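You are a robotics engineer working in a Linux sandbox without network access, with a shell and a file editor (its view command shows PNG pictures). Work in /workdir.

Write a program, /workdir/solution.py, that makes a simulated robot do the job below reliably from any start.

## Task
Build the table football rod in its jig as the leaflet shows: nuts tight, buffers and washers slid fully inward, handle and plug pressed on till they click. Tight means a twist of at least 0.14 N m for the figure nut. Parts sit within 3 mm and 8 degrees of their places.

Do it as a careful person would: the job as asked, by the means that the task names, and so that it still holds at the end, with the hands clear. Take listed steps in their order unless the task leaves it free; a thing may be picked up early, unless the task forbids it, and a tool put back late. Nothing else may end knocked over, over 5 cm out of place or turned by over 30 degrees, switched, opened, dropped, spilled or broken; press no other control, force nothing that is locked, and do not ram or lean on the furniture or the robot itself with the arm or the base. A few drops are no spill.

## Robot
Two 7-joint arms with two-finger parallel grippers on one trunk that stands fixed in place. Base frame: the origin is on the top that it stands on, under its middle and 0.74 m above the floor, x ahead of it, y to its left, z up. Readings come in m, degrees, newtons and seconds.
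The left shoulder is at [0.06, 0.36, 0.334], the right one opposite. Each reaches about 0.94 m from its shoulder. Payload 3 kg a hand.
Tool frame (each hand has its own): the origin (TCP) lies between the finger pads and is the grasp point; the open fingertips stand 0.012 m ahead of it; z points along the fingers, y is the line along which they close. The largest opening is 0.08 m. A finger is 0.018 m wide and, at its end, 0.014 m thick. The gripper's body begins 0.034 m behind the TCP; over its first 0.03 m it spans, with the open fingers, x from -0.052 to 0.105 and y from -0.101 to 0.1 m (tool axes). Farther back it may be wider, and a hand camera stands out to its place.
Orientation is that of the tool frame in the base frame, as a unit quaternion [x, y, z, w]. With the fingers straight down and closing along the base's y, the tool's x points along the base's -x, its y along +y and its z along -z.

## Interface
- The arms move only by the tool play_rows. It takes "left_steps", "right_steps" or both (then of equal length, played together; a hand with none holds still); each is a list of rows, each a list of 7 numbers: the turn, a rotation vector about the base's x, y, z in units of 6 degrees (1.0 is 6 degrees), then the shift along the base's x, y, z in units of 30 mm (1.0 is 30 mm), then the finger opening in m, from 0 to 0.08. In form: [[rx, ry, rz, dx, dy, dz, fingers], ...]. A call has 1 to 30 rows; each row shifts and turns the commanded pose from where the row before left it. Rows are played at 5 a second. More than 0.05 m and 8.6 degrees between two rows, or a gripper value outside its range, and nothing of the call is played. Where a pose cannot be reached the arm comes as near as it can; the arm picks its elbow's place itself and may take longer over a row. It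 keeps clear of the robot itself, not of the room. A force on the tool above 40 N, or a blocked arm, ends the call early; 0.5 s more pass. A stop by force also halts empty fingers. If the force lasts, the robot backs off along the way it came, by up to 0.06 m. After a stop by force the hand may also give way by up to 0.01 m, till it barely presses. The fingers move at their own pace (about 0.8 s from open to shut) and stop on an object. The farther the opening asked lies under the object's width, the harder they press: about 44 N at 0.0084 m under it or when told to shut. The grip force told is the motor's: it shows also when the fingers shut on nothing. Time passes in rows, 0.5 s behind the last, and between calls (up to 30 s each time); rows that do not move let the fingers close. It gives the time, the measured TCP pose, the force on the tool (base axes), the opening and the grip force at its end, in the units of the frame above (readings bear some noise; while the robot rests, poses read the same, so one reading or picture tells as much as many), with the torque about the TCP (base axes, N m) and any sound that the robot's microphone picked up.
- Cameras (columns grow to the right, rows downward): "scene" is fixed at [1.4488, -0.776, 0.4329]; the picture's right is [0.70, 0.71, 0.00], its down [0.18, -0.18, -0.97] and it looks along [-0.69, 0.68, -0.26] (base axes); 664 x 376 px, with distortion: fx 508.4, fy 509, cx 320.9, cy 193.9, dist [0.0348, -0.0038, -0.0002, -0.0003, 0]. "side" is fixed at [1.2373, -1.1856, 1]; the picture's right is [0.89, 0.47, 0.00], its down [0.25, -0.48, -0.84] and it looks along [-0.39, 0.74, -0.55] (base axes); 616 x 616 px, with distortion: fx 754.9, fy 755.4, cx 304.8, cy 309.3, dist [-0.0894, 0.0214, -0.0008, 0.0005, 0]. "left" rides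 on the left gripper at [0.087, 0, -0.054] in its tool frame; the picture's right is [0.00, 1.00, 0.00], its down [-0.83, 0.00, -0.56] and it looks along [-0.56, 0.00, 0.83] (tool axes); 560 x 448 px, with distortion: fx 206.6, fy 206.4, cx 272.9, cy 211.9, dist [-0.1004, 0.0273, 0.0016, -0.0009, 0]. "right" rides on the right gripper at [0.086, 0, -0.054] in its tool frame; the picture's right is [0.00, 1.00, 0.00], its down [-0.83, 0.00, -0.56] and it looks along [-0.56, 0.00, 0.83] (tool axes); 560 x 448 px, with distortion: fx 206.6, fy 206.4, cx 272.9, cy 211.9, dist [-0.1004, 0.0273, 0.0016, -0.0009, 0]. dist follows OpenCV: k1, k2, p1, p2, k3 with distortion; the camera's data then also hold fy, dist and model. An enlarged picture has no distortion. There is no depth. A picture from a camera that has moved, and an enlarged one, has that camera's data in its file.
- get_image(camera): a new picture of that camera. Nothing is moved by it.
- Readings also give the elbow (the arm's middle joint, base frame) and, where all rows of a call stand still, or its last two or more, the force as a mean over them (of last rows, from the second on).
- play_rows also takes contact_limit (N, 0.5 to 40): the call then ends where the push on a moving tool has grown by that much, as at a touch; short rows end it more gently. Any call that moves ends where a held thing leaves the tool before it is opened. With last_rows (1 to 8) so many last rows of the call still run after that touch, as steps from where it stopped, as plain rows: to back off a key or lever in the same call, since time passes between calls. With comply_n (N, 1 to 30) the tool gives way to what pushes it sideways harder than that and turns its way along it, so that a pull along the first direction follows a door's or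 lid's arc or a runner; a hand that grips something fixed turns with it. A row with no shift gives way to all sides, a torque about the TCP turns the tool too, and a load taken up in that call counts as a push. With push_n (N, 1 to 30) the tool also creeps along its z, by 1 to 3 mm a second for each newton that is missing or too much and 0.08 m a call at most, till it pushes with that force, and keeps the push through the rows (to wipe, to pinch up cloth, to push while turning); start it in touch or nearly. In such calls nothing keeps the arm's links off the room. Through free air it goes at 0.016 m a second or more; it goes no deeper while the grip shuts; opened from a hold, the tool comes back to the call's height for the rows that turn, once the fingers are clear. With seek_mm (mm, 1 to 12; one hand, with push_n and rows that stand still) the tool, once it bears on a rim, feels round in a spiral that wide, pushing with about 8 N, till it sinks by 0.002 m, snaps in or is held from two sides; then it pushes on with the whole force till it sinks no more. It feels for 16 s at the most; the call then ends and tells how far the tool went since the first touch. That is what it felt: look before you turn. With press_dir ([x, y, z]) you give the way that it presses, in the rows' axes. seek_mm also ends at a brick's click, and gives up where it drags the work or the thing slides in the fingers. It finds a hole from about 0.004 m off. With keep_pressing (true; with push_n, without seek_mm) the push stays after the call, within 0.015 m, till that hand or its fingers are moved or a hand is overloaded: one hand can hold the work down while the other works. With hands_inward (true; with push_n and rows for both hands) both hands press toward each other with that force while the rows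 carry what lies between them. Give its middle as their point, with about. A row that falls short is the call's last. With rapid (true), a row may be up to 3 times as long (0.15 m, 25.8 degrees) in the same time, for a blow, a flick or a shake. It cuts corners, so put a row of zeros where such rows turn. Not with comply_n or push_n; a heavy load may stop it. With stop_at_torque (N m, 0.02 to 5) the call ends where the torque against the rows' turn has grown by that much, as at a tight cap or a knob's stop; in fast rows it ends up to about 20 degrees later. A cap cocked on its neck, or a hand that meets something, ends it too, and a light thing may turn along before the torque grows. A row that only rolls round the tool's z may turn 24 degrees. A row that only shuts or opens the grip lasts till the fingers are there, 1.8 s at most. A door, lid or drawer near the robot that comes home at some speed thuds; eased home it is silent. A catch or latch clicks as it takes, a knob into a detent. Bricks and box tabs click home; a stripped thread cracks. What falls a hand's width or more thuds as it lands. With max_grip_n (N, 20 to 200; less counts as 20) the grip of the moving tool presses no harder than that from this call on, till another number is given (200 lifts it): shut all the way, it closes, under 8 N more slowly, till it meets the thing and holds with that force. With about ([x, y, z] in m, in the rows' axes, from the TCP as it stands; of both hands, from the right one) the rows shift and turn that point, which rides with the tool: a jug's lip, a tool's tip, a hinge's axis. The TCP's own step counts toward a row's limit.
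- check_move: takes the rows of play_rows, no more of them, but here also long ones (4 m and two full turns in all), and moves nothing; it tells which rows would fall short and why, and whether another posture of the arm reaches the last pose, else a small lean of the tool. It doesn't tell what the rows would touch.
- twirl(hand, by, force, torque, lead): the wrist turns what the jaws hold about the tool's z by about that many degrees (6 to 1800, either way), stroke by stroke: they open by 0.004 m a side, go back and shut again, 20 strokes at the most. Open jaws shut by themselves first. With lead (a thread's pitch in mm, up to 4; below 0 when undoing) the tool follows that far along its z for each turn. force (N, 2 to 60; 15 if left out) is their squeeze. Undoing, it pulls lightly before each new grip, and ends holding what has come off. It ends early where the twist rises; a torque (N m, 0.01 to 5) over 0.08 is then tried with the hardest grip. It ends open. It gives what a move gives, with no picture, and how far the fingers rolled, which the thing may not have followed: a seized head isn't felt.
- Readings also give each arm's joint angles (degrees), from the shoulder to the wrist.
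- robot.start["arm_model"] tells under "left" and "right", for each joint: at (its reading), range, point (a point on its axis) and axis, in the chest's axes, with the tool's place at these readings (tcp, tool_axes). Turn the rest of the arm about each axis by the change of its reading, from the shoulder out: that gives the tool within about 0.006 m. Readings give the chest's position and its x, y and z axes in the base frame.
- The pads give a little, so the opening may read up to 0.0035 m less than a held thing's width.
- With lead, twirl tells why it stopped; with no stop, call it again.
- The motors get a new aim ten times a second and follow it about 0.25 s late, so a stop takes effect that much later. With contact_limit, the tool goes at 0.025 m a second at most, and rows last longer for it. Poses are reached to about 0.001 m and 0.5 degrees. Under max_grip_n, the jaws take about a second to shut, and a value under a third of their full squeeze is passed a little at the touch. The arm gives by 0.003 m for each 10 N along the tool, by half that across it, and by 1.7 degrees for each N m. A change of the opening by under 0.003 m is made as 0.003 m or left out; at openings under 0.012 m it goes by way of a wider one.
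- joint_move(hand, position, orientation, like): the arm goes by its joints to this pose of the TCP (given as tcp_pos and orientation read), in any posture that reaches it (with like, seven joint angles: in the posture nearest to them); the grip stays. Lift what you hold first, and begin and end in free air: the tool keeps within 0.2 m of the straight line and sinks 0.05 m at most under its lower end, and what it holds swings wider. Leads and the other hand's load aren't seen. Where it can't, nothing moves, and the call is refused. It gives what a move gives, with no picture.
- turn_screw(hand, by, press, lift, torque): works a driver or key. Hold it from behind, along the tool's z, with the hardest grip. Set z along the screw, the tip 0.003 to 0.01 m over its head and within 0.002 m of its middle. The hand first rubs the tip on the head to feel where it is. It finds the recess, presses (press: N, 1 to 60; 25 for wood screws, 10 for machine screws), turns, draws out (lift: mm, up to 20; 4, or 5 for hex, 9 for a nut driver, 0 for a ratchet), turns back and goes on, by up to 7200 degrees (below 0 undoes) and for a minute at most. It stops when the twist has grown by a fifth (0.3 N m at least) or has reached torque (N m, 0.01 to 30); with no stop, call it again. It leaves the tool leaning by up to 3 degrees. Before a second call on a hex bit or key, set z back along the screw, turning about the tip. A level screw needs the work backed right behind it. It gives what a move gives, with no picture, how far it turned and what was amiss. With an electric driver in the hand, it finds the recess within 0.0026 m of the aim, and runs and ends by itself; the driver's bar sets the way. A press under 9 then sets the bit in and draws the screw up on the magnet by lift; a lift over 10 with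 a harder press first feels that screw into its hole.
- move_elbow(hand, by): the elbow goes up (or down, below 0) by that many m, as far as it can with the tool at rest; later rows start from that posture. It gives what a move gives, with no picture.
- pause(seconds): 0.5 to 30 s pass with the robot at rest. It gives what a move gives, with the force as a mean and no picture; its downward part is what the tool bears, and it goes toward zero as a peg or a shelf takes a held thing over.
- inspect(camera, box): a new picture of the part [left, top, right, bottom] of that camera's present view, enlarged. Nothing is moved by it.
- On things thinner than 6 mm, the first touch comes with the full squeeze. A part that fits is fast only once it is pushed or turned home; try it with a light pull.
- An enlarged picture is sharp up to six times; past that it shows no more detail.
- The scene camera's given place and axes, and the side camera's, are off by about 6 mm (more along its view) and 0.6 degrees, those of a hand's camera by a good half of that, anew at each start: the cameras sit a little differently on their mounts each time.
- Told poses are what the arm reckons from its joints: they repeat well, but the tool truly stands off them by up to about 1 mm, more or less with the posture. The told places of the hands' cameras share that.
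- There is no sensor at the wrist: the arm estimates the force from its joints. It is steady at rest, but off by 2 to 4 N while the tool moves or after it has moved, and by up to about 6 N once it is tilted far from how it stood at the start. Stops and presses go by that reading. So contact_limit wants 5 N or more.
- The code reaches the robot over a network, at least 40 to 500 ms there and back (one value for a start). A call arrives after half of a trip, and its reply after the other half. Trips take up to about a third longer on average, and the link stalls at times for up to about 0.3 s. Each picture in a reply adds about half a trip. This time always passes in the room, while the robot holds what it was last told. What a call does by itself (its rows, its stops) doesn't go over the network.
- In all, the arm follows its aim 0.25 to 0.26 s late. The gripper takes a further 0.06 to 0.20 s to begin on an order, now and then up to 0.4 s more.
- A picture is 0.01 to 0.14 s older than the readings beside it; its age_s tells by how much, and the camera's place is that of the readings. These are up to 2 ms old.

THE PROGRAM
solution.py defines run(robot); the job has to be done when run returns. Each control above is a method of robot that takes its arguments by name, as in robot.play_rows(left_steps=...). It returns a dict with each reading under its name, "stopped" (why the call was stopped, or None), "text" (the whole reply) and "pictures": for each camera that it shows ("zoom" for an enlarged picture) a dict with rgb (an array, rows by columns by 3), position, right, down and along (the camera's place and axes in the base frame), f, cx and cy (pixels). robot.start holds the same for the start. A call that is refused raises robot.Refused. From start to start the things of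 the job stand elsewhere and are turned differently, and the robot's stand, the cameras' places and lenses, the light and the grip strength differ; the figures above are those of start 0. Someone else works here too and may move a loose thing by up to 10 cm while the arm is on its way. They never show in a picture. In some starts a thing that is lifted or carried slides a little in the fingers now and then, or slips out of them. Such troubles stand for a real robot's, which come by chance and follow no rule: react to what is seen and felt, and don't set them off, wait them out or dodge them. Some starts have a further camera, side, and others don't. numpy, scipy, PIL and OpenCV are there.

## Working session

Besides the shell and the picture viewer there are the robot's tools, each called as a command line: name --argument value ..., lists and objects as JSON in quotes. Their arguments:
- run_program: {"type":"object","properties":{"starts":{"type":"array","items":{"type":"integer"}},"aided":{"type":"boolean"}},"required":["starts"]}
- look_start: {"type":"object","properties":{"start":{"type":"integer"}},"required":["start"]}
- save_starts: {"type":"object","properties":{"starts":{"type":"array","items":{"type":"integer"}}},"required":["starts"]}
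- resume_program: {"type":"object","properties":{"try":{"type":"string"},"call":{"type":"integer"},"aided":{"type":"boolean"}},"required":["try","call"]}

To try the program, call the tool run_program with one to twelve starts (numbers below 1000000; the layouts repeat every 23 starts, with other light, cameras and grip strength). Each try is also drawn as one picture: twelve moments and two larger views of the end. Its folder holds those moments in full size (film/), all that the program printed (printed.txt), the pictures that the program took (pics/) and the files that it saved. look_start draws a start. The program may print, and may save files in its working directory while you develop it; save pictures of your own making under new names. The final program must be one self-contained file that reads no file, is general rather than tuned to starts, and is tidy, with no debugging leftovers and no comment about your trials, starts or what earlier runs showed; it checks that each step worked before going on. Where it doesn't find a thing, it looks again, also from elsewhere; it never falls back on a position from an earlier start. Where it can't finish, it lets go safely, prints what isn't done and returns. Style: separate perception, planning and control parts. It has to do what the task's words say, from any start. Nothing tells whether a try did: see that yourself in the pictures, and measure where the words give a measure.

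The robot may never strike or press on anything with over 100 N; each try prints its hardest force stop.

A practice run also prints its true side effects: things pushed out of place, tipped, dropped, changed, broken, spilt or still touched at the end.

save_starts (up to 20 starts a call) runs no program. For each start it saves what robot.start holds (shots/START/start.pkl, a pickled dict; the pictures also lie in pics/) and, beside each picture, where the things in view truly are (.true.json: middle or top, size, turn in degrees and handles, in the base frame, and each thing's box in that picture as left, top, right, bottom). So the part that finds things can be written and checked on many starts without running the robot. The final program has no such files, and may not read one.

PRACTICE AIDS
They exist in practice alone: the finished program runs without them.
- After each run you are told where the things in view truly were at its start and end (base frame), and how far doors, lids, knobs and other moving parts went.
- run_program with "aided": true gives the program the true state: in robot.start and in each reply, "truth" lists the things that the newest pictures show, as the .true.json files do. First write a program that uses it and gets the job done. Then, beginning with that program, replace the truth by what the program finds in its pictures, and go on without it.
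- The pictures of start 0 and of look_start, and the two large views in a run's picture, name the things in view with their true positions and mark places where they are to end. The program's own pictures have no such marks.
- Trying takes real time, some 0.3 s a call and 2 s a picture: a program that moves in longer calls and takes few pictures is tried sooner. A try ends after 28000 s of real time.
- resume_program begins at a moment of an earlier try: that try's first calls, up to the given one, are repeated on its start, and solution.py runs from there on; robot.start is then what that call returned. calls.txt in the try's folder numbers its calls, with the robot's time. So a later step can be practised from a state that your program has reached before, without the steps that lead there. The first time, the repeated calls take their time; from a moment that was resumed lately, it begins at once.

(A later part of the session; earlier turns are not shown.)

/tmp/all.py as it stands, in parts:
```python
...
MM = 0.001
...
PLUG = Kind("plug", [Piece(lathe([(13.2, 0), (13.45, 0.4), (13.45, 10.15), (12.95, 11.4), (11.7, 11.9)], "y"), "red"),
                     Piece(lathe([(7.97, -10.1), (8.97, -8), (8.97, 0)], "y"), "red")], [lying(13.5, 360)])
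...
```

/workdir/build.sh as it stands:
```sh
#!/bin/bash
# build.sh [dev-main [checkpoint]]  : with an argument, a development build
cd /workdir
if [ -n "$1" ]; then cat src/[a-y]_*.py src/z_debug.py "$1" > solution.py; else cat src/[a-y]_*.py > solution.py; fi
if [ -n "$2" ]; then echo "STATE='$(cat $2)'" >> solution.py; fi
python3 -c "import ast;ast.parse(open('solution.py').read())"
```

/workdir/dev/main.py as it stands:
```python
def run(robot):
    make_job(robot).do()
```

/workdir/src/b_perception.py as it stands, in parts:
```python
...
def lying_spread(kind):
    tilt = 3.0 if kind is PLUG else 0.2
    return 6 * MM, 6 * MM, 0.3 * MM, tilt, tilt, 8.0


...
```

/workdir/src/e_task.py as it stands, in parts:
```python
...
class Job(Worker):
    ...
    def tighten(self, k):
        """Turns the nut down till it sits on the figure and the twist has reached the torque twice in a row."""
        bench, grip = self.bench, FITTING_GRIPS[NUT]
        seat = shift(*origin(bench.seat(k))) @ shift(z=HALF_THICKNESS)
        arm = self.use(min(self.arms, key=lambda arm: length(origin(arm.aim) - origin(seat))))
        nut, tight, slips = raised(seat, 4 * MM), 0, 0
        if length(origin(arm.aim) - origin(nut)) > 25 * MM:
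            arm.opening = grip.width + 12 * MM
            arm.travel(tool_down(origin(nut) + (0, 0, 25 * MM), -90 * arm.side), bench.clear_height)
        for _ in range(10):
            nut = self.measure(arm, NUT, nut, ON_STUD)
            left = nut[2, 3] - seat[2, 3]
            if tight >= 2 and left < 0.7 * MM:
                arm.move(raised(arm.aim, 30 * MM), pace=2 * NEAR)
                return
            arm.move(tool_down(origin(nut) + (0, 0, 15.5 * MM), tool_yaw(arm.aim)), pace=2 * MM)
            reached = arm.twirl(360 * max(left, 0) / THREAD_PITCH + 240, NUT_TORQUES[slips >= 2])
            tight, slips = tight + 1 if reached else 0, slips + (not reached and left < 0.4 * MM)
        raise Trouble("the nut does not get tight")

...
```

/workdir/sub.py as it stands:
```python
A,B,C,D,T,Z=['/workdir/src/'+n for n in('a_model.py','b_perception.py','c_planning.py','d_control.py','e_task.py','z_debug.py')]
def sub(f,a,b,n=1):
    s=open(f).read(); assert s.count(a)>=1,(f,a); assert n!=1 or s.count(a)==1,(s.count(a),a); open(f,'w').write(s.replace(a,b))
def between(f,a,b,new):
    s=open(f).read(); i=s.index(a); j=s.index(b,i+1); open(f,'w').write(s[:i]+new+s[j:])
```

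View /workdir/m.png

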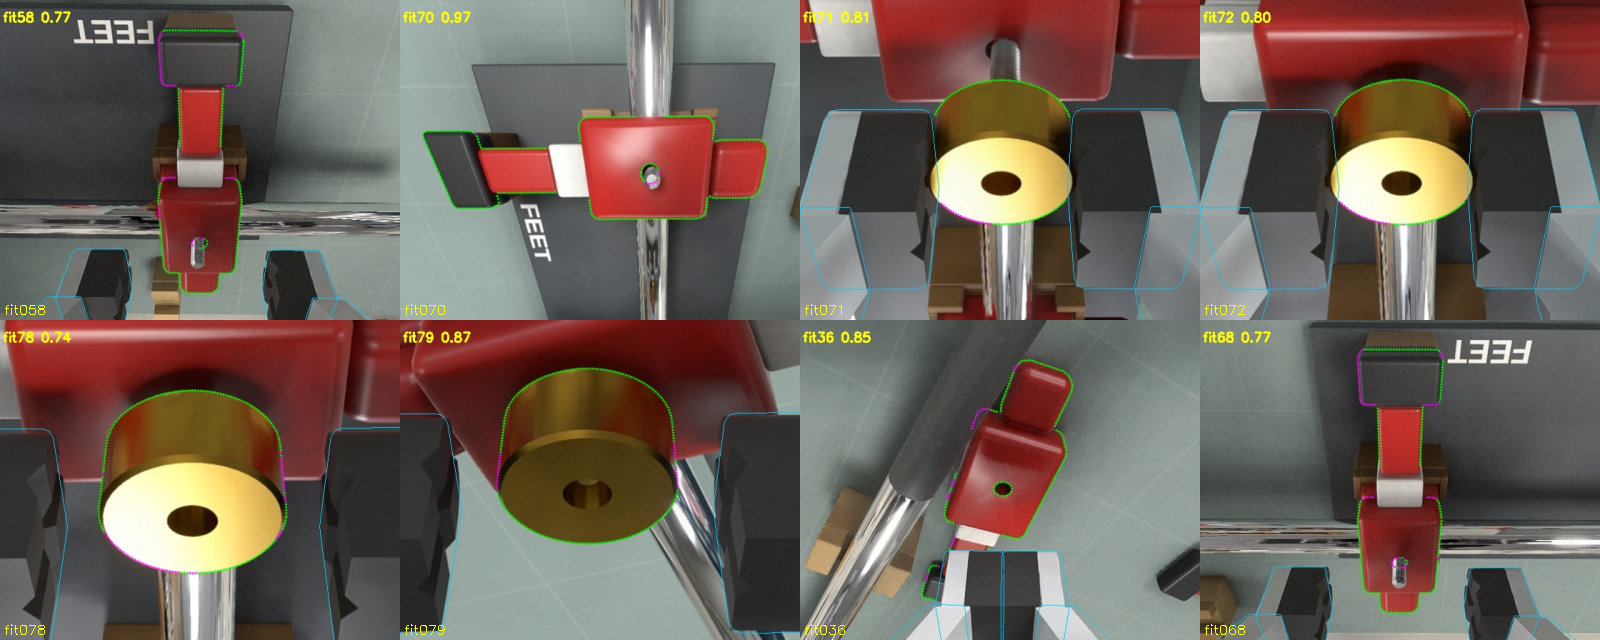

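```bash
cd /workdir && python3 - <<'E'
from sub import *
sub(T,"NUT_TORQUES[slips >= 2]","NUT_TORQUES[0 if slips < 2 else 1]")
sub(B,"return 6 * MM, 6 * MM, 0.3 * MM, tilt, tilt, 8.0","return 6 * MM, 6 * MM, 0.1 * MM, tilt, tilt, 8.0")
sub(B,"tilt = 3.0 if kind is PLUG else 0.2","tilt = 3.0 if kind is PLUG else 0.1")
E
./build.sh dev/main.py runs/035_start2/ck_282.txt
```

```text
(no output)
```

resume_program --try "035_start2" --call 282

```text
start 2: the program ran to its end; ended at 1646 s after 319 calls; force stops 1, the hardest at 40 N; side effects: none; picture: runs/036_start2/film.png
truly, at the start (base frame, m): figure back middle [0.62, -0.225, 0.028], turned 90.0 degrees; figure front middle [0.392, 0.295, 0.016], turned 11.0 degrees; figure back middle [0.62, -0.155, 0.028], turned 90.0 degrees; figure front middle [0.657, 0.286, 0.016], turned 139.0 degrees; figure back middle [0.62, -0.085, 0.028], turned 90.0 degrees; figure front middle [0.516, 0.288, 0.016], turned 8.0 degrees; football rod middle [0.361, 0.065, 0.035], turned 180.0 degrees; rod buffer middle [0.651, -0.315, 0.022], turned 180.0 degrees; rod washer middle [0.578, -0.315, 0.022], turned 0.0 degrees; rod buffer middle [0.581, 0.445, 0.022], turned 180.0 degrees; rod washer middle [0.578, 0.375, 0.022], turned 0.0 degrees; figure nut middle [0.66, 0.01, 0.014], turned 90.0 degrees; figure nut middle [0.66, 0.06, 0.014], turned 90.0 degrees; figure nut middle [0.66, 0.11, 0.014], turned 90.0 degrees; rod handle middle [0.651, 0.43, 0.025], turned 180.0 degrees; handle plug middle [0.596, 0.081, 0.022], turned -124.0 degrees
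truly, at the end (base frame, m): figure back middle [0.472, 0.144, 0.06], turned 90.0 degrees; figure front middle [0.472, 0.144, 0.062], turned 90.0 degrees; figure back middle [0.472, -0.156, 0.06], turned 90.0 degrees; figure front middle [0.472, -0.157, 0.062], turned 90.0 degrees; figure back middle [0.472, -0.006, 0.06], turned 90.0 degrees; figure front middle [0.472, -0.005, 0.062], turned 93.0 degrees; football rod middle [0.455, 0.048, 0.055], turned 180.0 degrees; rod buffer middle [0.454, -0.184, 0.054], turned 180.0 degrees; rod washer middle [0.454, -0.197, 0.054], turned 0.0 degrees; rod buffer middle [0.455, 0.174, 0.054], turned 180.0 degrees; rod washer middle [0.455, 0.187, 0.054], turned 0.0 degrees; figure nut middle [0.455, -0.156, 0.074], turned 69.0 degrees; figure nut middle [0.455, -0.006, 0.074], turned 69.0 degrees; figure nut middle [0.455, 0.144, 0.074], turned 22.0 degrees; rod handle middle [0.455, 0.353, 0.055], turned -180.0 degrees; handle plug middle [0.455, 0.405, 0.055], turned -180.0 degrees
e 1.00 fit145
   rod end [454.18 364.72  54.05  -0.06   0.    -0.08]
   measure handle [650.48 430.44  25.     0.    -0.    -0.09] d [ 0.07 -0.19 -0.03  0.01  0.    0.06] share 1.00 fit146
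   feel left at [650.9 430.   29.3] short [-0.42  0.44 -0.3 ] F [-0.9 -0.8  0.1] 
   load [454.34 420.93  53.47   0.1   -0.    -0.05] held [  -0.06    0.04    4.33 -179.74    0.     90.05] gap 31.0 F [ 0.1 -2.6  0.9] share 1.00 fit147
   feel left at [454.4 406.9  57.9] short [-0.2  -0.1   0.44] F [-0.6 -2.6 -0.7] 
   load [454.44 406.8   53.47   0.21  -0.    -0.04] held [  -0.09    0.04    4.43 -179.63    0.     90.04] gap 31.0 F [-0.6 -2.6 -0.7] share 1.00 fit148
   feel left at [454.7 358.   58.2] short [-0.57 -0.15  0.29] F [-0.7 -2.9 -1.8] 
   [548 play_rows t=1545.7] heard: snap
   keys {'heard': 'snap'}
   press at [454.7 353.4  58.5] F [-2.3  3.3 -0.3] clicked True
== pressing the handle on (call 551 t 1552.1 v168 fit148)
== plug (call 551 t 1552.1 v168 fit148)
   measure handle [454.73 354.01  54.44  -0.05   0.    -0.03] d [-0.11  0.7  -0.59 -0.05  0.   -0.04] share 1.00 fit149
   measure plug [595.5   80.33  22.49  -2.75  -0.14  -1.39] d [ 0.33 -0.74 -0.04  0.   -0.06 -0.67] share 1.00 fit150
   feel left at [595.4  90.7  26.8] short [0.35 0.36 0.18] F [ 0.  -3.1  0.2] 
   load [454.79 420.39  53.87   0.03   0.32   0.3 ] held [-10.54   0.07   4.75 177.44   0.16  90.03] gap 25.3 F [-0.8 -3.2  1.2] share 1.00 fit151
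   feel left at [454.3 417.8  59.5] short [0.4  0.53 0.11] F [-0.5 -0.9  1. ] 
   load [454.39 407.38  54.2    0.06  -0.41  -0.04] held [-10.64   0.07   4.84 177.54   0.16  90.03] gap 25.3 F [-0.5 -0.9  1. ] share 0.90 fit152
   [573 play_rows t=1593.4] heard: snap
   press at [455.3 414.1  59.6] F [ 0.1 -0.6  2.5] clicked True
== pressing the plug in (call 576 t 1599.4 v173 fit152)
== checking the right rings (call 576 t 1599.4 v173 fit152)
   measure washer [ 454.74 -198.92   54.54    0.27    0.    179.98] d [-0.24 -1.5   0.1  -0.27 -0.   -0.03] share 1.00 fit153
   feel right at [ 454.9 -214.4   57.8] short [-0.15 -0.52  0.23] F [ 0.5 -0.3  1.5] 
   feel right at [ 454.8 -207.7   57.7] short [-0.04  0.18  0.3 ] F [ 0.5 -1.7  1. ] 
   measure washer [ 455.1  -196.71   54.57    0.35   -0.   -179.78] d [ 0.12  0.51  0.14 -0.35 -0.    0.21] share 1.00 fit154
== checking the left rings (call 590 t 1625.6 v175 fit154)
   measure washer [455.04 187.51  54.37   0.2   -0.    -0.06] d [ 0.16  0.18 -0.07  0.2  -0.   -0.07] share 1.00 fit155
The rod is built.
```

```bash
cd /workdir; cat runs/036_start2/printed.txt | sed 's/  */ /g' | head -150 | cut -c1-175 | grep -v "^ load" | head -110
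```

```text
== tightening nut 1 (call 282 t 558.2 v96 fit77)
 measure nut [ 455.94 -155.27 74.24 0.35 0.07 0.03] d [ 0.97 -0.56 1.2 0.35 0.07 0.03] share 0.72 fit78
 [285 twirl t=625.8] fingers rolled: 1100.0 | strokes: 7
 measure nut [ 454.85 -154.56 71.56 0.15 0. 0.03] d [-1.09 0.72 -2.67 -0.2 -0.07 -0. ] share 0.88 fit79
 [288 twirl t=689.7] fingers rolled: 900.0 | strokes: 6
 measure nut [ 455.01 -154.85 69.71 0.16 -0. 0. ] d [ 0.16 -0.29 -1.85 0.01 -0.01 -0.03] share 0.86 fit80
 [291 twirl t=725.4] fingers rolled: 184.0 | strokes: 4 | stopped: the twist at the wrist rose to the torque asked for
 measure nut [ 455.07 -155.17 69.35 0.14 0.08 -0. ] d [ 0.06 -0.32 -0.37 -0.02 0.08 -0. ] share 0.88 fit81
 [294 twirl t=739.6] fingers rolled: 2.0 | strokes: 2 | stopped: the twist at the wrist rose to the torque asked for
 measure nut [ 455.2 -155.07 69.6 0.14 0.22 -0.02] d [ 0.13 0.1 0.26 -0. 0.15 -0.01] share 0.88 fit82
== nut 2 (call 296 t 742.4 v101 fit82)
 measure nut [660.04 59.66 9.08 -0. -0.01 -2.7 ] d [-0.82 -1.06 0.03 -0.01 0. -2.92] share 0.95 fit83
 feel left at [660. 60.2 22.8] short [ 0.04 -0.54 0.78] F [-1.8 -3.3 0.4] 
 measure figure front [455.7 -5.29 54.8 0. 0. 0.11] d [ 0.77 -0.57 -0.24 0. 0. 0.1 ] share 0.84 fit84
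 [312 play_rows t=775.9] stopped in row 11 (left hand): touch; 
 feel left at [455.2 -5.3 87.2] short [ 0.43 -0.2 1.01] F [ 0.6 -1.1 1.8] STOP
== tightening nut 2 (call 314 t 778.1 v105 fit86)
 measure nut [455.37 -4.76 73.33 -0.07 0.03 0.02] d [ 0.45 -0.05 0.29 -0.07 0.03 0.02] share 0.95 fit87
 [317 twirl t=843.3] fingers rolled: 1080.0 | strokes: 7
 measure nut [454.61 -5.19 70.93 0.16 -0.05 0.03] d [-0.76 -0.42 -2.39 0.23 -0.08 0.01] share 0.79 fit88
 [320 twirl t=906.5] fingers rolled: 900.0 | strokes: 6
 measure nut [454.68 -5.41 69.05 0.27 -0.11 0.01] d [ 0.07 -0.22 -1.88 0.1 -0.06 -0.02] share 0.82 fit89
 [323 twirl t=943.5] fingers rolled: 206.0 | strokes: 4 | stopped: the twist at the wrist rose to the torque asked for
 measure nut [455.09 -4.97 68.42 0.01 0.06 0.03] d [ 0.41 0.44 -0.63 -0.26 0.17 0.01] share 0.90 fit90
 [326 twirl t=957.3] fingers rolled: 2.0 | strokes: 2 | stopped: the twist at the wrist rose to the torque asked for
 measure nut [455.17 -4.9 68.51 -0.04 0.04 0.04] d [ 0.08 0.06 0.09 -0.05 -0.02 0.02] share 0.89 fit91
== nut 3 (call 328 t 960.1 v110 fit91)
 measure nut [659.73 110.42 9. 0. 0.01 -0.48] d [-0.27 0.25 -0.02 0. 0.01 -0.11] share 0.92 fit92
 feel left at [659.8 110.5 23.6] short [-0.07 -0.08 -0.1 ] F [-0.8 -3.8 1.5] 
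 measure figure front [455.23 145.49 54.76 0. 0.01 0.13] d [ 0.34 0.2 -0.28 0. 0.01 0.11] share 0.92 fit93
 [342 play_rows t=987.6] stopped in row 11 (left hand): touch; 
 feel left at [454.5 145.3 87.7] short [0.59 0.12 0.75] F [ 0.9 -3. 1.2] STOP
== tightening nut 3 (call 344 t 989.9 v114 fit95)
 measure nut [454.62 145.38 73.26 -0.12 -0.01 0.01] d [-0.26 0.09 0.23 -0.12 -0.01 0.01] share 0.89 fit96
 [347 twirl t=1056.6] fingers rolled: 1070.0 | strokes: 7
 measure nut [454.11 144.51 70.69 0.31 0.06 -0.01] d [-0.51 -0.86 -2.57 0.43 0.07 -0.02] share 0.93 fit97
 [350 twirl t=1120.1] fingers rolled: 900.0 | strokes: 6
 measure nut [454.89 144.72 69.05 0.33 0.09 -0.01] d [ 0.78 0.21 -1.64 0.02 0.03 -0. ] share 0.87 fit98
 [353 twirl t=1156.8] fingers rolled: 206.0 | strokes: 4 | stopped: the twist at the wrist rose to the torque asked for
 measure nut [454.99 145.17 68.53 0.12 0.13 0.02] d [ 0.11 0.45 -0.51 -0.21 0.04 0.03] share 0.90 fit99
 [356 twirl t=1171.4] fingers rolled: 2.0 | strokes: 2 | stopped: the twist at the wrist rose to the torque asked for
 measure nut [455.16 145.32 68.74 0.02 0.07 -0.01] d [ 0.17 0.16 0.2 -0.1 -0.06 -0.03] share 0.88 fit100
== right buffer (call 358 t 1174.3 v119 fit100)
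right buffer: the figure front is not where it was expected
 candidate figure front [593.58 83.43] -> None 0.04 fit 102
 candidate washer [579.58 379.39] -> washer 0.56 fit 106
 candidate washer [ 579.58 -319.39] -> washer 0.54 fit 108
 measure figure front [ 455.44 -155.69 55.47 -0.05 -0.03 0.03] d [ 0.47 -0.97 0.44 -0.05 -0.03 0.02] share 0.87 fit109
 rod end [ 455.46 -265.69 55.47 0. 0. -179.98]
 measure buffer [ 651.19 -314.34 22.59 0.01 -0. 0.13] d [-1.01 0.56 0.05 -0. -0. 0.01] share 1.00 fit110
 feel right at [ 651.4 -314.3 27.5] short [-0.21 -0.04 0.09] F [-0.7 -1.1 0.2] 
 feel right at [ 455.7 -268.1 60. ] short [-0.32 -0.35 0.06] F [-0.1 -0.7 0.3] 
 feel right at [ 455.4 -183.8 59.6] short [-0.07 0.01 0.31] F [-0.2 -1.3 -0.9] 
== sliding the right buffer in (call 406 t 1263.2 v135 fit112)
 measure buffer [ 456.3 -184.26 54.51 -0.35 -0. 179.42] d [ 1.33 -0.03 0.07 0.35 0. -0.6 ] share 0.95 fit113
== left buffer (call 408 t 1265.4 v136 fit113)
 measure figure front [454.38 145.37 54.42 0. -0.04 -1.11] d [-0.5 0.09 -0.62 0. -0.04 -1.13] share 0.78 fit114
 measure rod [454.62 329.25 54.02 0.01 -0. 0.05] d [-0.22 0.97 -1.02 0.01 -0. 0.04] share 0.99 fit115
 rod end [454.67 365.37 53.94 -0.12 0. -0.07]
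 measure buffer [580.89 445.42 22.5 -0. -0. -0.05] d [ 0.1 -0.26 -0.03 -0. 0. 0.02] share 1.00 fit116
 feel left at [580.9 445.5 27.5] short [-0.01 -0.08 0. ] F [-1.6 -1.1 -0.6] 
 [427 play_rows t=1298.6] stopped in row 3 (left hand): the held thing left the tool; the commanded pose is now the measured one
 feel left at [454.2 370.5 58.8] short [ 0.38 -0.29 0.26] F [-0.9 -2.9 1.1] 
 feel left at [454. 179. 58.9] short [ 0.33 -0.63 0.54] F [-2.9 -2.1 1.4] 
== sliding the left buffer in (call 437 t 1325.3 v143 fit118)
 measure buffer [454.74 176.37 54.21 -0.04 -0. 0.11] d [-0.14 -0.77 -0.23 -0.04 -0. 0.09] share 0.66 fit119
 feel left at [454.7 201.5 57.8] short [ 0.03 -0.13 0.23] F [-1. -3.4 2.1] 
 feel left at [454.9 194.2 57.8] short [-0.16 -0.12 0.24] F [-0.9 -1.1 -0.8] 
 measure buffer [454.5 174.32 54.18 -0.02 -0. 0.33] d [-0.38 -0.46 -0.25 -0.02 -0. 0.32] share 0.73 fit120
== right washer (call 447 t 1343.6 v145 fit120)
 measure figure front [ 455.52 -155.56 55.21 0.01 -0.04 0.04] d [ 0.55 -0.84 0.18 0.01 -0.04 0.03] share 0.86 fit121
 rod end [ 455.55 -265.56 55.21 0. 0. -179.98]
 measure washer [ 578.92 -314.11 22.54 0. 0. 0.87] d [-0.67 0.97 0.01 0. 0. 0.53] share 0.78 fit122
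 feel right at [ 578.9 -314.3 27.7] short [ 0.02 0.19 -0.16] F [ 0. -0.9 -0.4] 
 feel right at [ 454.8 -259.7 59.9] short [0.62 0.35 0.24] F [ 0.2 -1.2 -0.2] 
 feel right at [ 455.2 -206.2 60.3] short [ 0.18 0.35 -0.11] F [-0.8 -1.7 -0.2] 
== sliding the right washer in (call 471 t 1393.2 v150 fit134)
 measure washer [ 455.76 -206.68 54.55 0.34 -0. -179.84] d [ 0.78 -0.33 0.12 -0.34 -0. 0.15] share 1.00 fit135
 feel right at [ 456.2 -222.8 57.6] short [-0.43 0.12 0.43] F [0.5 1.1 1.1] 
 feel right at [ 455.7 -208.1 57.5] short [0.1 0.62 0.52] F [ 1.1 -3.3 1.7] 
 measure washer [ 455.68 -197.41 54.55 0.53 -0. -179.91] d [ 0.7 -0.2 0.12 -0.53 -0. 0.08] share 1.00 fit136
== left washer (call 481 t 1412.2 v152 fit136)
 measure figure front [454.44 144.8 54.4 0.06 -0.05 0.06] d [-0.45 -0.48 -0.63 0.06 -0.05 0.04] share 0.84 fit137
 measure rod [454.29 328.7 54.21 -0.02 -0. 0.08] d [-0.55 0.41 -0.83 -0.02 -0. 0.07] share 1.00 fit138
 rod end [454.27 364.8 54.17 -0.06 0. 0.05]
 measure washer [578.43 375.7 22.51 -0. -0. 0.22] d [ 0.03 0.11 -0.02 -0. -0. 0.45] share 0.92 fit139
 feel left at [578.5 375.8 27.4] short [-0.07 -0.1 0.11] F [-0.3 -0.7 2.8] 
 feel left at [454.5 359.9 59.1] short [-0.36 -0.36 0.02] F [-0.6 -2.5 1.9] 
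 feel left at [454. 198.5 59.1] short [0.27 0.07 0.28] F [-1.7 -2.8 0.7] 
== sliding the left washer in (call 510 t 1472.0 v159 fit141)
 measure washer [454.73 197.93 54.39 0.22 -0. 0.15] d [-0.14 0.35 -0.04 0.22 -0. 0.14] share 1.00 fit142
 feel left at [455.1 214. 58.5] short [-0.37 -0.07 -0.47] F [-2.3 -2.1 1.3] 
 feel left at [454.5 198.3 58.5] short [ 0.21 -0.22 -0.44] F [ 0. -0.3 -0.4] 
 measure washer [454.49 187.32 54.38 0.55 0. -0.16] d [-0.39 -0.46 -0.05 0.55 0. -0.17] share 1.00 fit143
== handle (call 520 t 1490.8 v161 fit143)
 measure figure front [453.88 144.72 54.26 0.03 -0.02 0.1 ] d [-1.01 -0.56 -0.77 0.03 -0.02 0.09] share 0.84 fit144
 measure rod [454.13 328.42 54.08 -0.04 0. 0.08] d [-0.71 0.14 -0.95 -0.04 0. 0.07] share 1.00 fit145
 rod end [454.18 364.72 54.05 -0.06 0. -0.08]
 measure handle [650.48 430.44 25. 0. -0. -0.09] d [ 0.07 -0.19 -0.03 0.01 0. 0.06] share 1.00 fit146
 feel left at [650.9 430. 29.3] short [-0.42 0.44 -0.3 ] F [-0.9 -0.8 0.1] 
 feel left at [454.4 406.9 57.9] short [-0.2 -0.1 0.44] F [-0.6 -2.6 -0.7] 
 feel left at [454.7 358. 58.2] short [-0.57 -0.15 0.29] F [-0.7 -2.9 -1.8] 
 [548 play_rows t=1545.7] heard: snap
 keys {'heard': 'snap'}
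 press at [454.7 353.4 58.5] F [-2.3 3.3 -0.3] clicked True
== pressing the handle on (call 551 t 1552.1 v168 fit148)
== plug (call 551 t 1552.1 v168 fit148)
 measure handle [454.73 354.01 54.44 -0.05 0. -0.03] d [-0.11 0.7 -0.59 -0.05 0. -0.04] share 1.00 fit149
 measure plug [595.5 80.33 22.49 -2.75 -0.14 -1.39] d [ 0.33 -0.74 -0.04 0. -0.06 -0.67] share 1.00 fit150
 feel left at [595.4 90.7 26.8] short [0.35 0.36 0.18] F [ 0. -3.1 0.2] 
```

View /workdir/runs/036_start2/film.png

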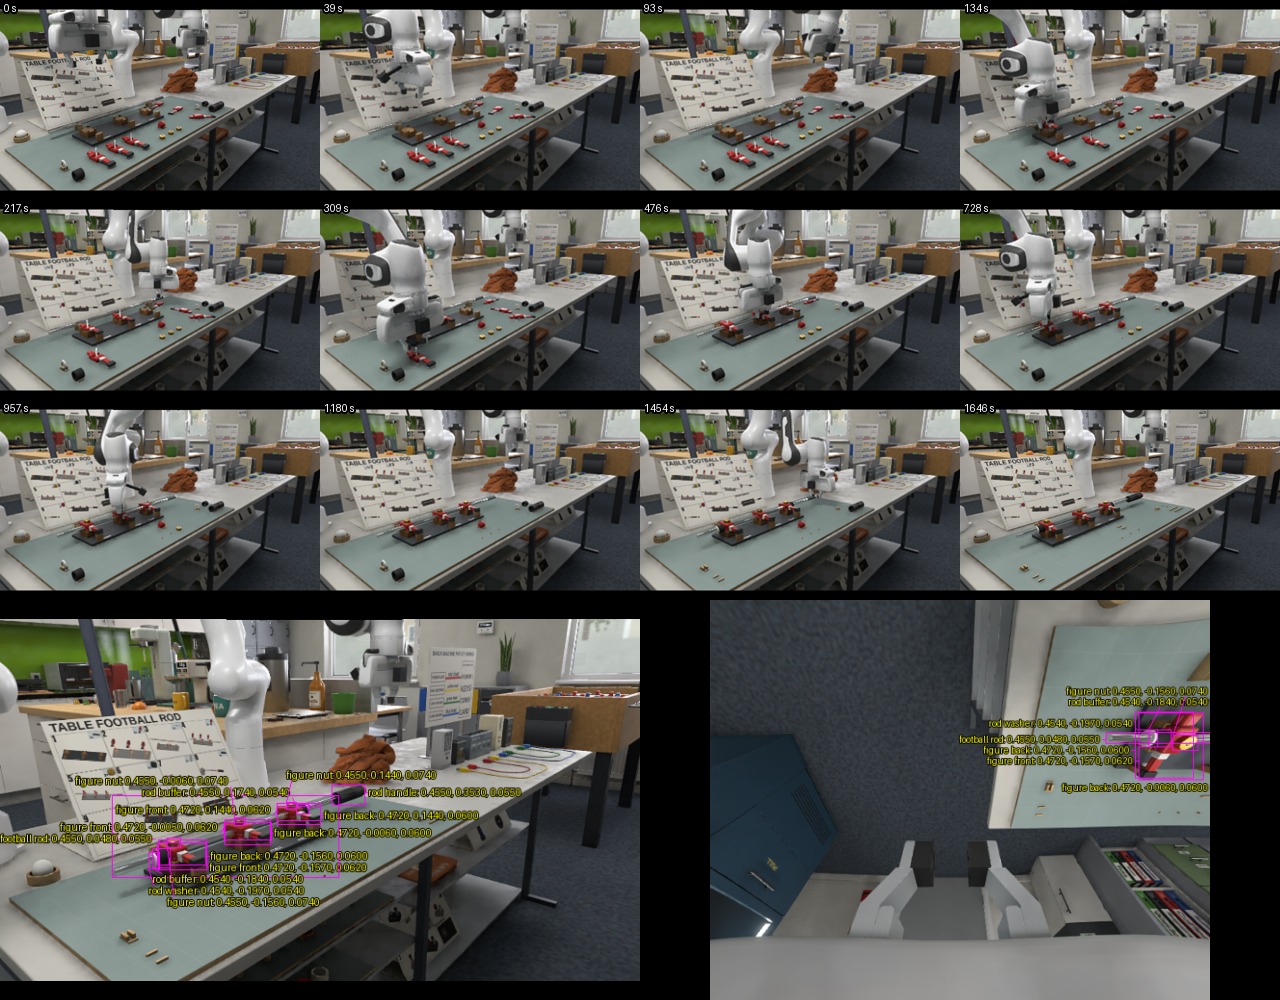

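```bash
cd /workdir && ls -la *.png *.jpg 2>/dev/null | head -20; for r in runs/00* runs/01[0-3]* runs/02[3-9]*; do echo $r $(ls $r/pics 2>/dev/null | grep -c png) $(ls $r | grep -E "png|jpg" | grep -v -E "^fit|film" | head -5); done
```

```text
-rw-r--r-- 1 agent agent 1283145 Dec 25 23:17 a0.png
-rw-r--r-- 1 agent agent  979126 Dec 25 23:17 a1.png
-rw-r--r-- 1 agent agent  949934 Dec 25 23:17 a2.png
-rw-r--r-- 1 agent agent  983510 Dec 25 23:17 a3.png
-rw-r--r-- 1 agent agent  980685 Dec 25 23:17 a4.png
-rw-r--r-- 1 agent agent 1018868 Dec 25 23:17 a5.png
-rw-r--r-- 1 agent agent 1019192 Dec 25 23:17 a6.png
-rw-r--r-- 1 agent agent  581808 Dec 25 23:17 a7.png
-rw-r--r-- 1 agent agent 1423252 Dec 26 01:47 m.png
-rw-r--r-- 1 agent agent  978645 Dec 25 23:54 m2.png
-rw-r--r-- 1 agent agent 2647636 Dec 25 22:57 m3.png
runs/003_start0 8
runs/004_start1 10
runs/005_start0 11
runs/006_start0 76
runs/007_start0 25
runs/008_start0 4
runs/009_start0 4
runs/010_start0 4
runs/011_start0 4
runs/012_start0 4
runs/013_start0 32
runs/023_start2 1
runs/024_start2 1
runs/025_start2 7
runs/026_start2 10
runs/027_start2 5
runs/028_start2 14
runs/029_start2 7
```

```bash
cd /workdir && python3 - <<'E'
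import cv2,glob,numpy as np
fs=sorted(glob.glob('runs/003_start0/pics/*.png'))+sorted(glob.glob('runs/004_start1/pics/*.png'))+sorted(glob.glob('runs/005_start0/pics/*.png'))
ims=[]
for f in fs:
    im=cv2.resize(cv2.imread(f),(200,160),interpolation=cv2.INTER_AREA); cv2.putText(im,f[5:8]+f.split('/')[-1][:9],(2,12),0,.4,(0,255,255)); ims.append(im)
ims+=[ims[0]*0]*(-len(ims)%8)
cv2.imwrite('m.png',np.vstack([np.hstack(ims[i:i+8]) for i in range(0,len(ims),8)]))
E
```

```text
(no output)
```

View /workdir/m.png

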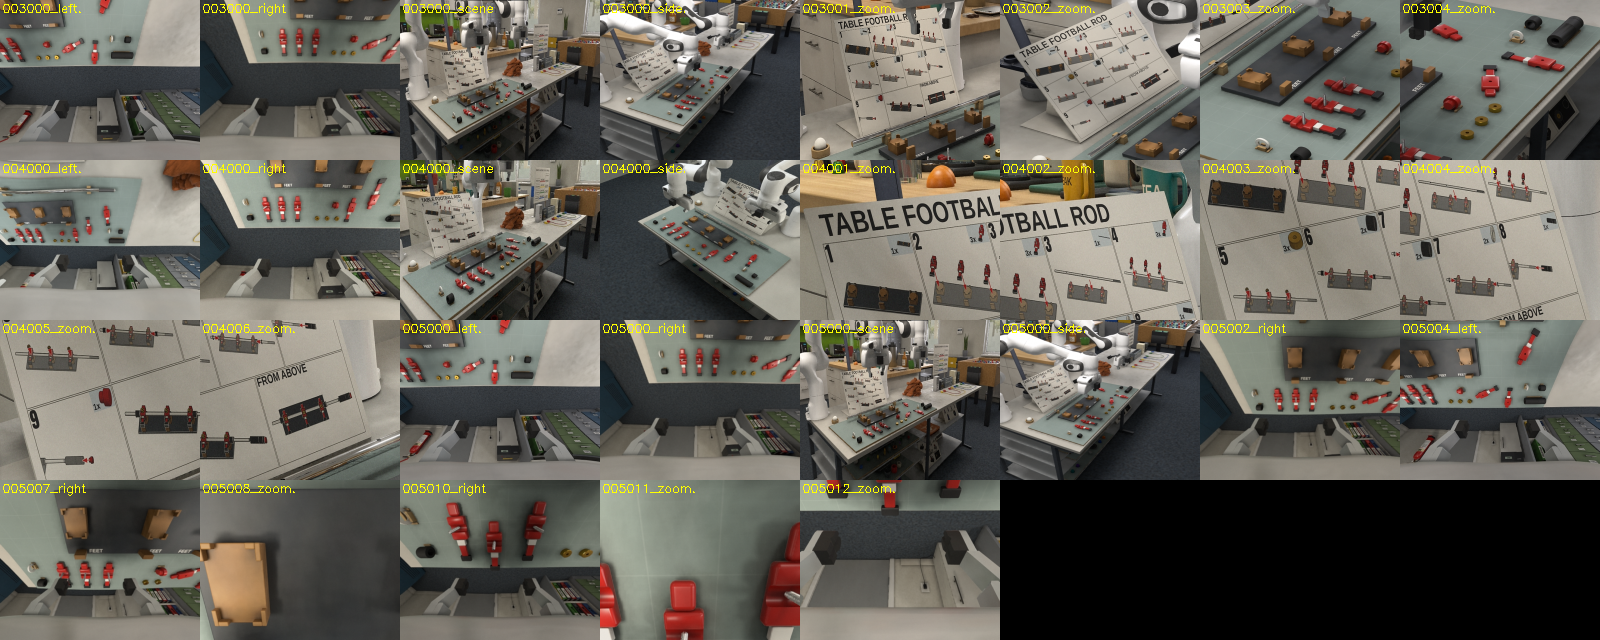

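```bash
cd /workdir && python3 - <<'E'
import cv2,glob,numpy as np
fs=sorted(glob.glob('runs/006_start0/pics/*.png'))[4:44]
ims=[]
for f in fs:
    im=cv2.resize(cv2.imread(f),(160,128),interpolation=cv2.INTER_AREA); cv2.putText(im,f.split('/')[-1][:9],(2,12),0,.4,(0,255,255)); ims.append(im)
fs=sorted(glob.glob('runs/02[5-9]*/pics/*.png'))[:40]
for f in fs:
    im=cv2.resize(cv2.imread(f),(160,128),interpolation=cv2.INTER_AREA); cv2.putText(im,f[5:8]+f.split('/')[-1][:9],(2,12),0,.4,(0,255,255)); ims.append(im)
ims+=[ims[0]*0]*(-len(ims)%10)
cv2.imwrite('m.png',np.vstack([np.hstack(ims[i:i+10]) for i in range(0,len(ims),10)]))
E
```

```text
(no output)
```

View /workdir/m.png

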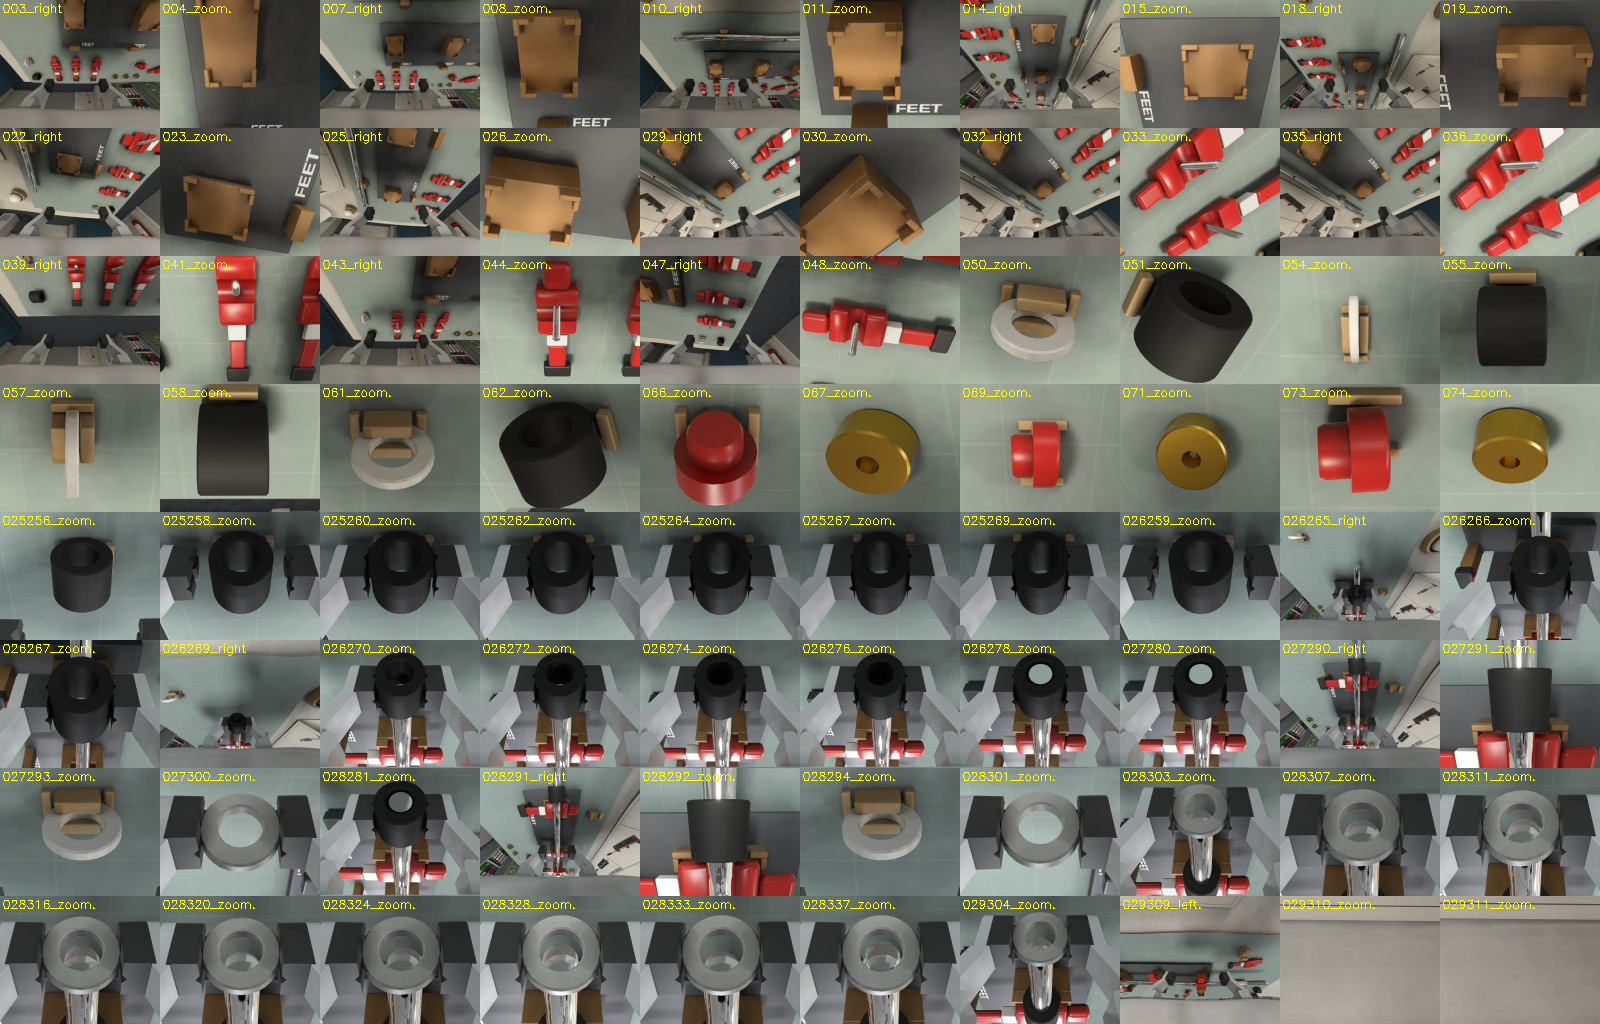

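```bash
cd /workdir && ls runs/030*/pics runs/031*/pics runs/029*/pics | grep png; python3 - <<'E'
import cv2,glob,numpy as np
fs=sorted(glob.glob('runs/03[01]*/pics/*.png'))[:12]
ims=[]
for f in fs:
    im=cv2.resize(cv2.imread(f),(240,192),interpolation=cv2.INTER_AREA); cv2.putText(im,f[5:8]+f.split('/')[-1][:9],(2,12),0,.4,(0,255,255)); ims.append(im)
ims+=[ims[0]*0]*(-len(ims)%6)
cv2.imwrite('m.png',np.vstack([np.hstack(ims[i:i+6]) for i in range(0,len(ims),6)]))
E
```

```text
304_zoom.png
309_left.png
310_zoom.png
311_zoom.png
312_zoom.png
314_zoom.png
317_zoom.png
305_zoom.png
310_left.png
311_zoom.png
312_zoom.png
305_zoom.png
310_zoom.png
312_zoom.png
314_zoom.png
321_zoom.png
323_left.png
332_zoom.png
333_left.png
```

View /workdir/m.png

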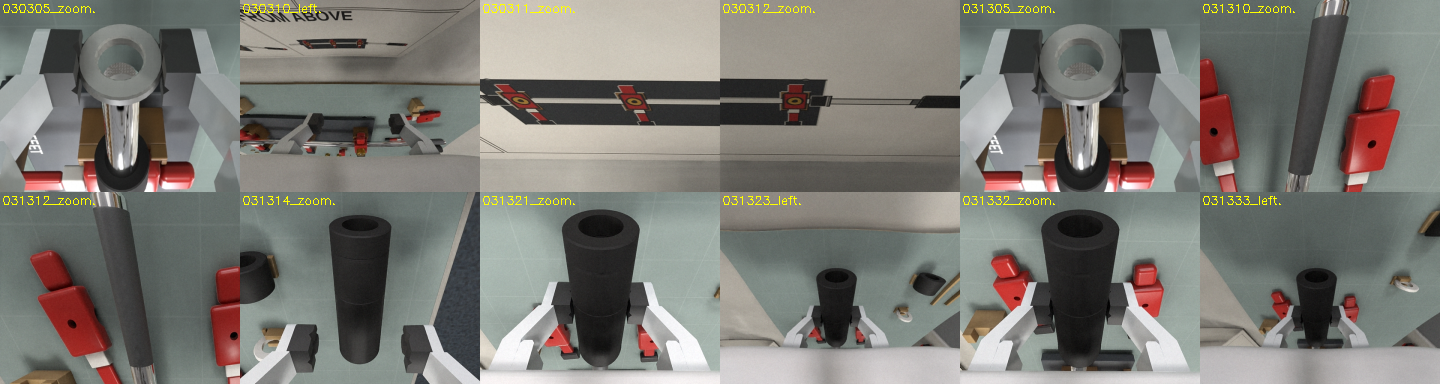

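```bash
cd /workdir && python3 - <<'E'
import cv2,glob,numpy as np
im=cv2.imread(glob.glob('runs/030*/pics/312_zoom.png')[0]); print(im.shape)
h,w=im.shape[:2]
c=im[int(h*.38):int(h*.70),int(w*.18):int(w*.52)]
c=cv2.resize(c,None,fx=1000/c.shape[1],fy=1000/c.shape[1],interpolation=cv2.INTER_CUBIC)
cv2.imwrite('m.png',np.clip((c/255.)**.7*255,0,255))
E
```

```text
(445, 560, 3)[ WARN:0@0.063] global loadsave.cpp:1063 imwrite_ Unsupported depth image for selected encoder is fallbacked to CV_8U.
```

View /workdir/m.png

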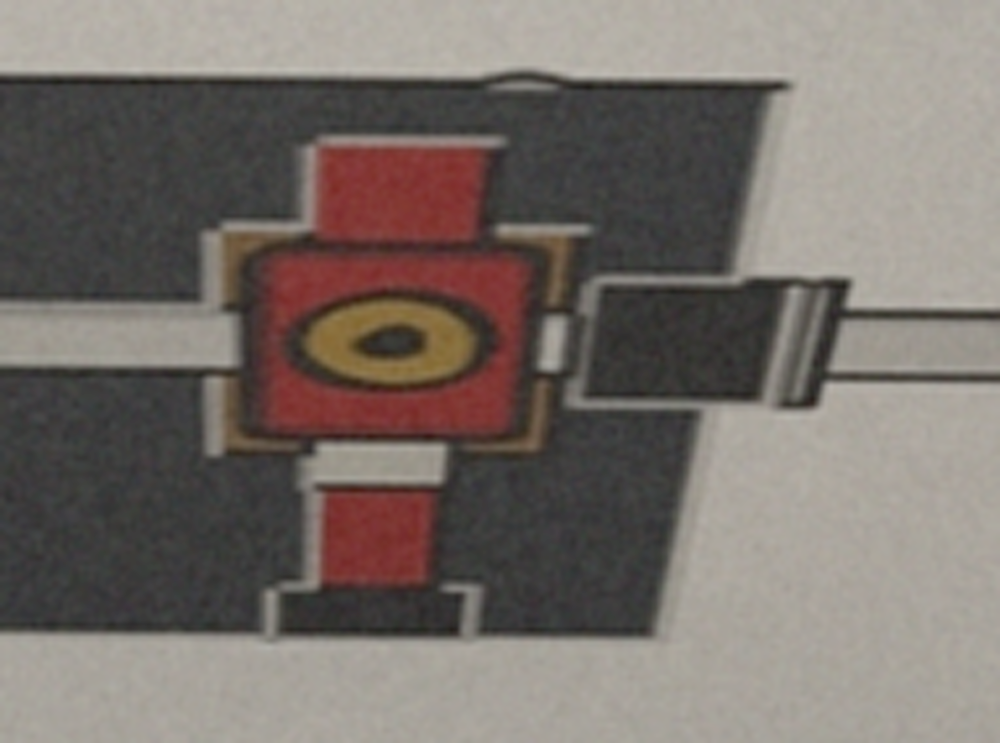

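```bash
cd /workdir && python3 - <<'E'
import cv2,numpy as np
R='runs/036_start2/'
L=lambda n:cv2.imread(R+f'fit{n:03d}.jpg')
a=np.hstack([L(101),L(119)]); b=np.hstack([L(114),L(106)])
cv2.imwrite('m.png',cv2.resize(np.vstack([a,b]),None,fx=.8,fy=.8,interpolation=cv2.INTER_AREA))
E
```

```text
(no output)
```

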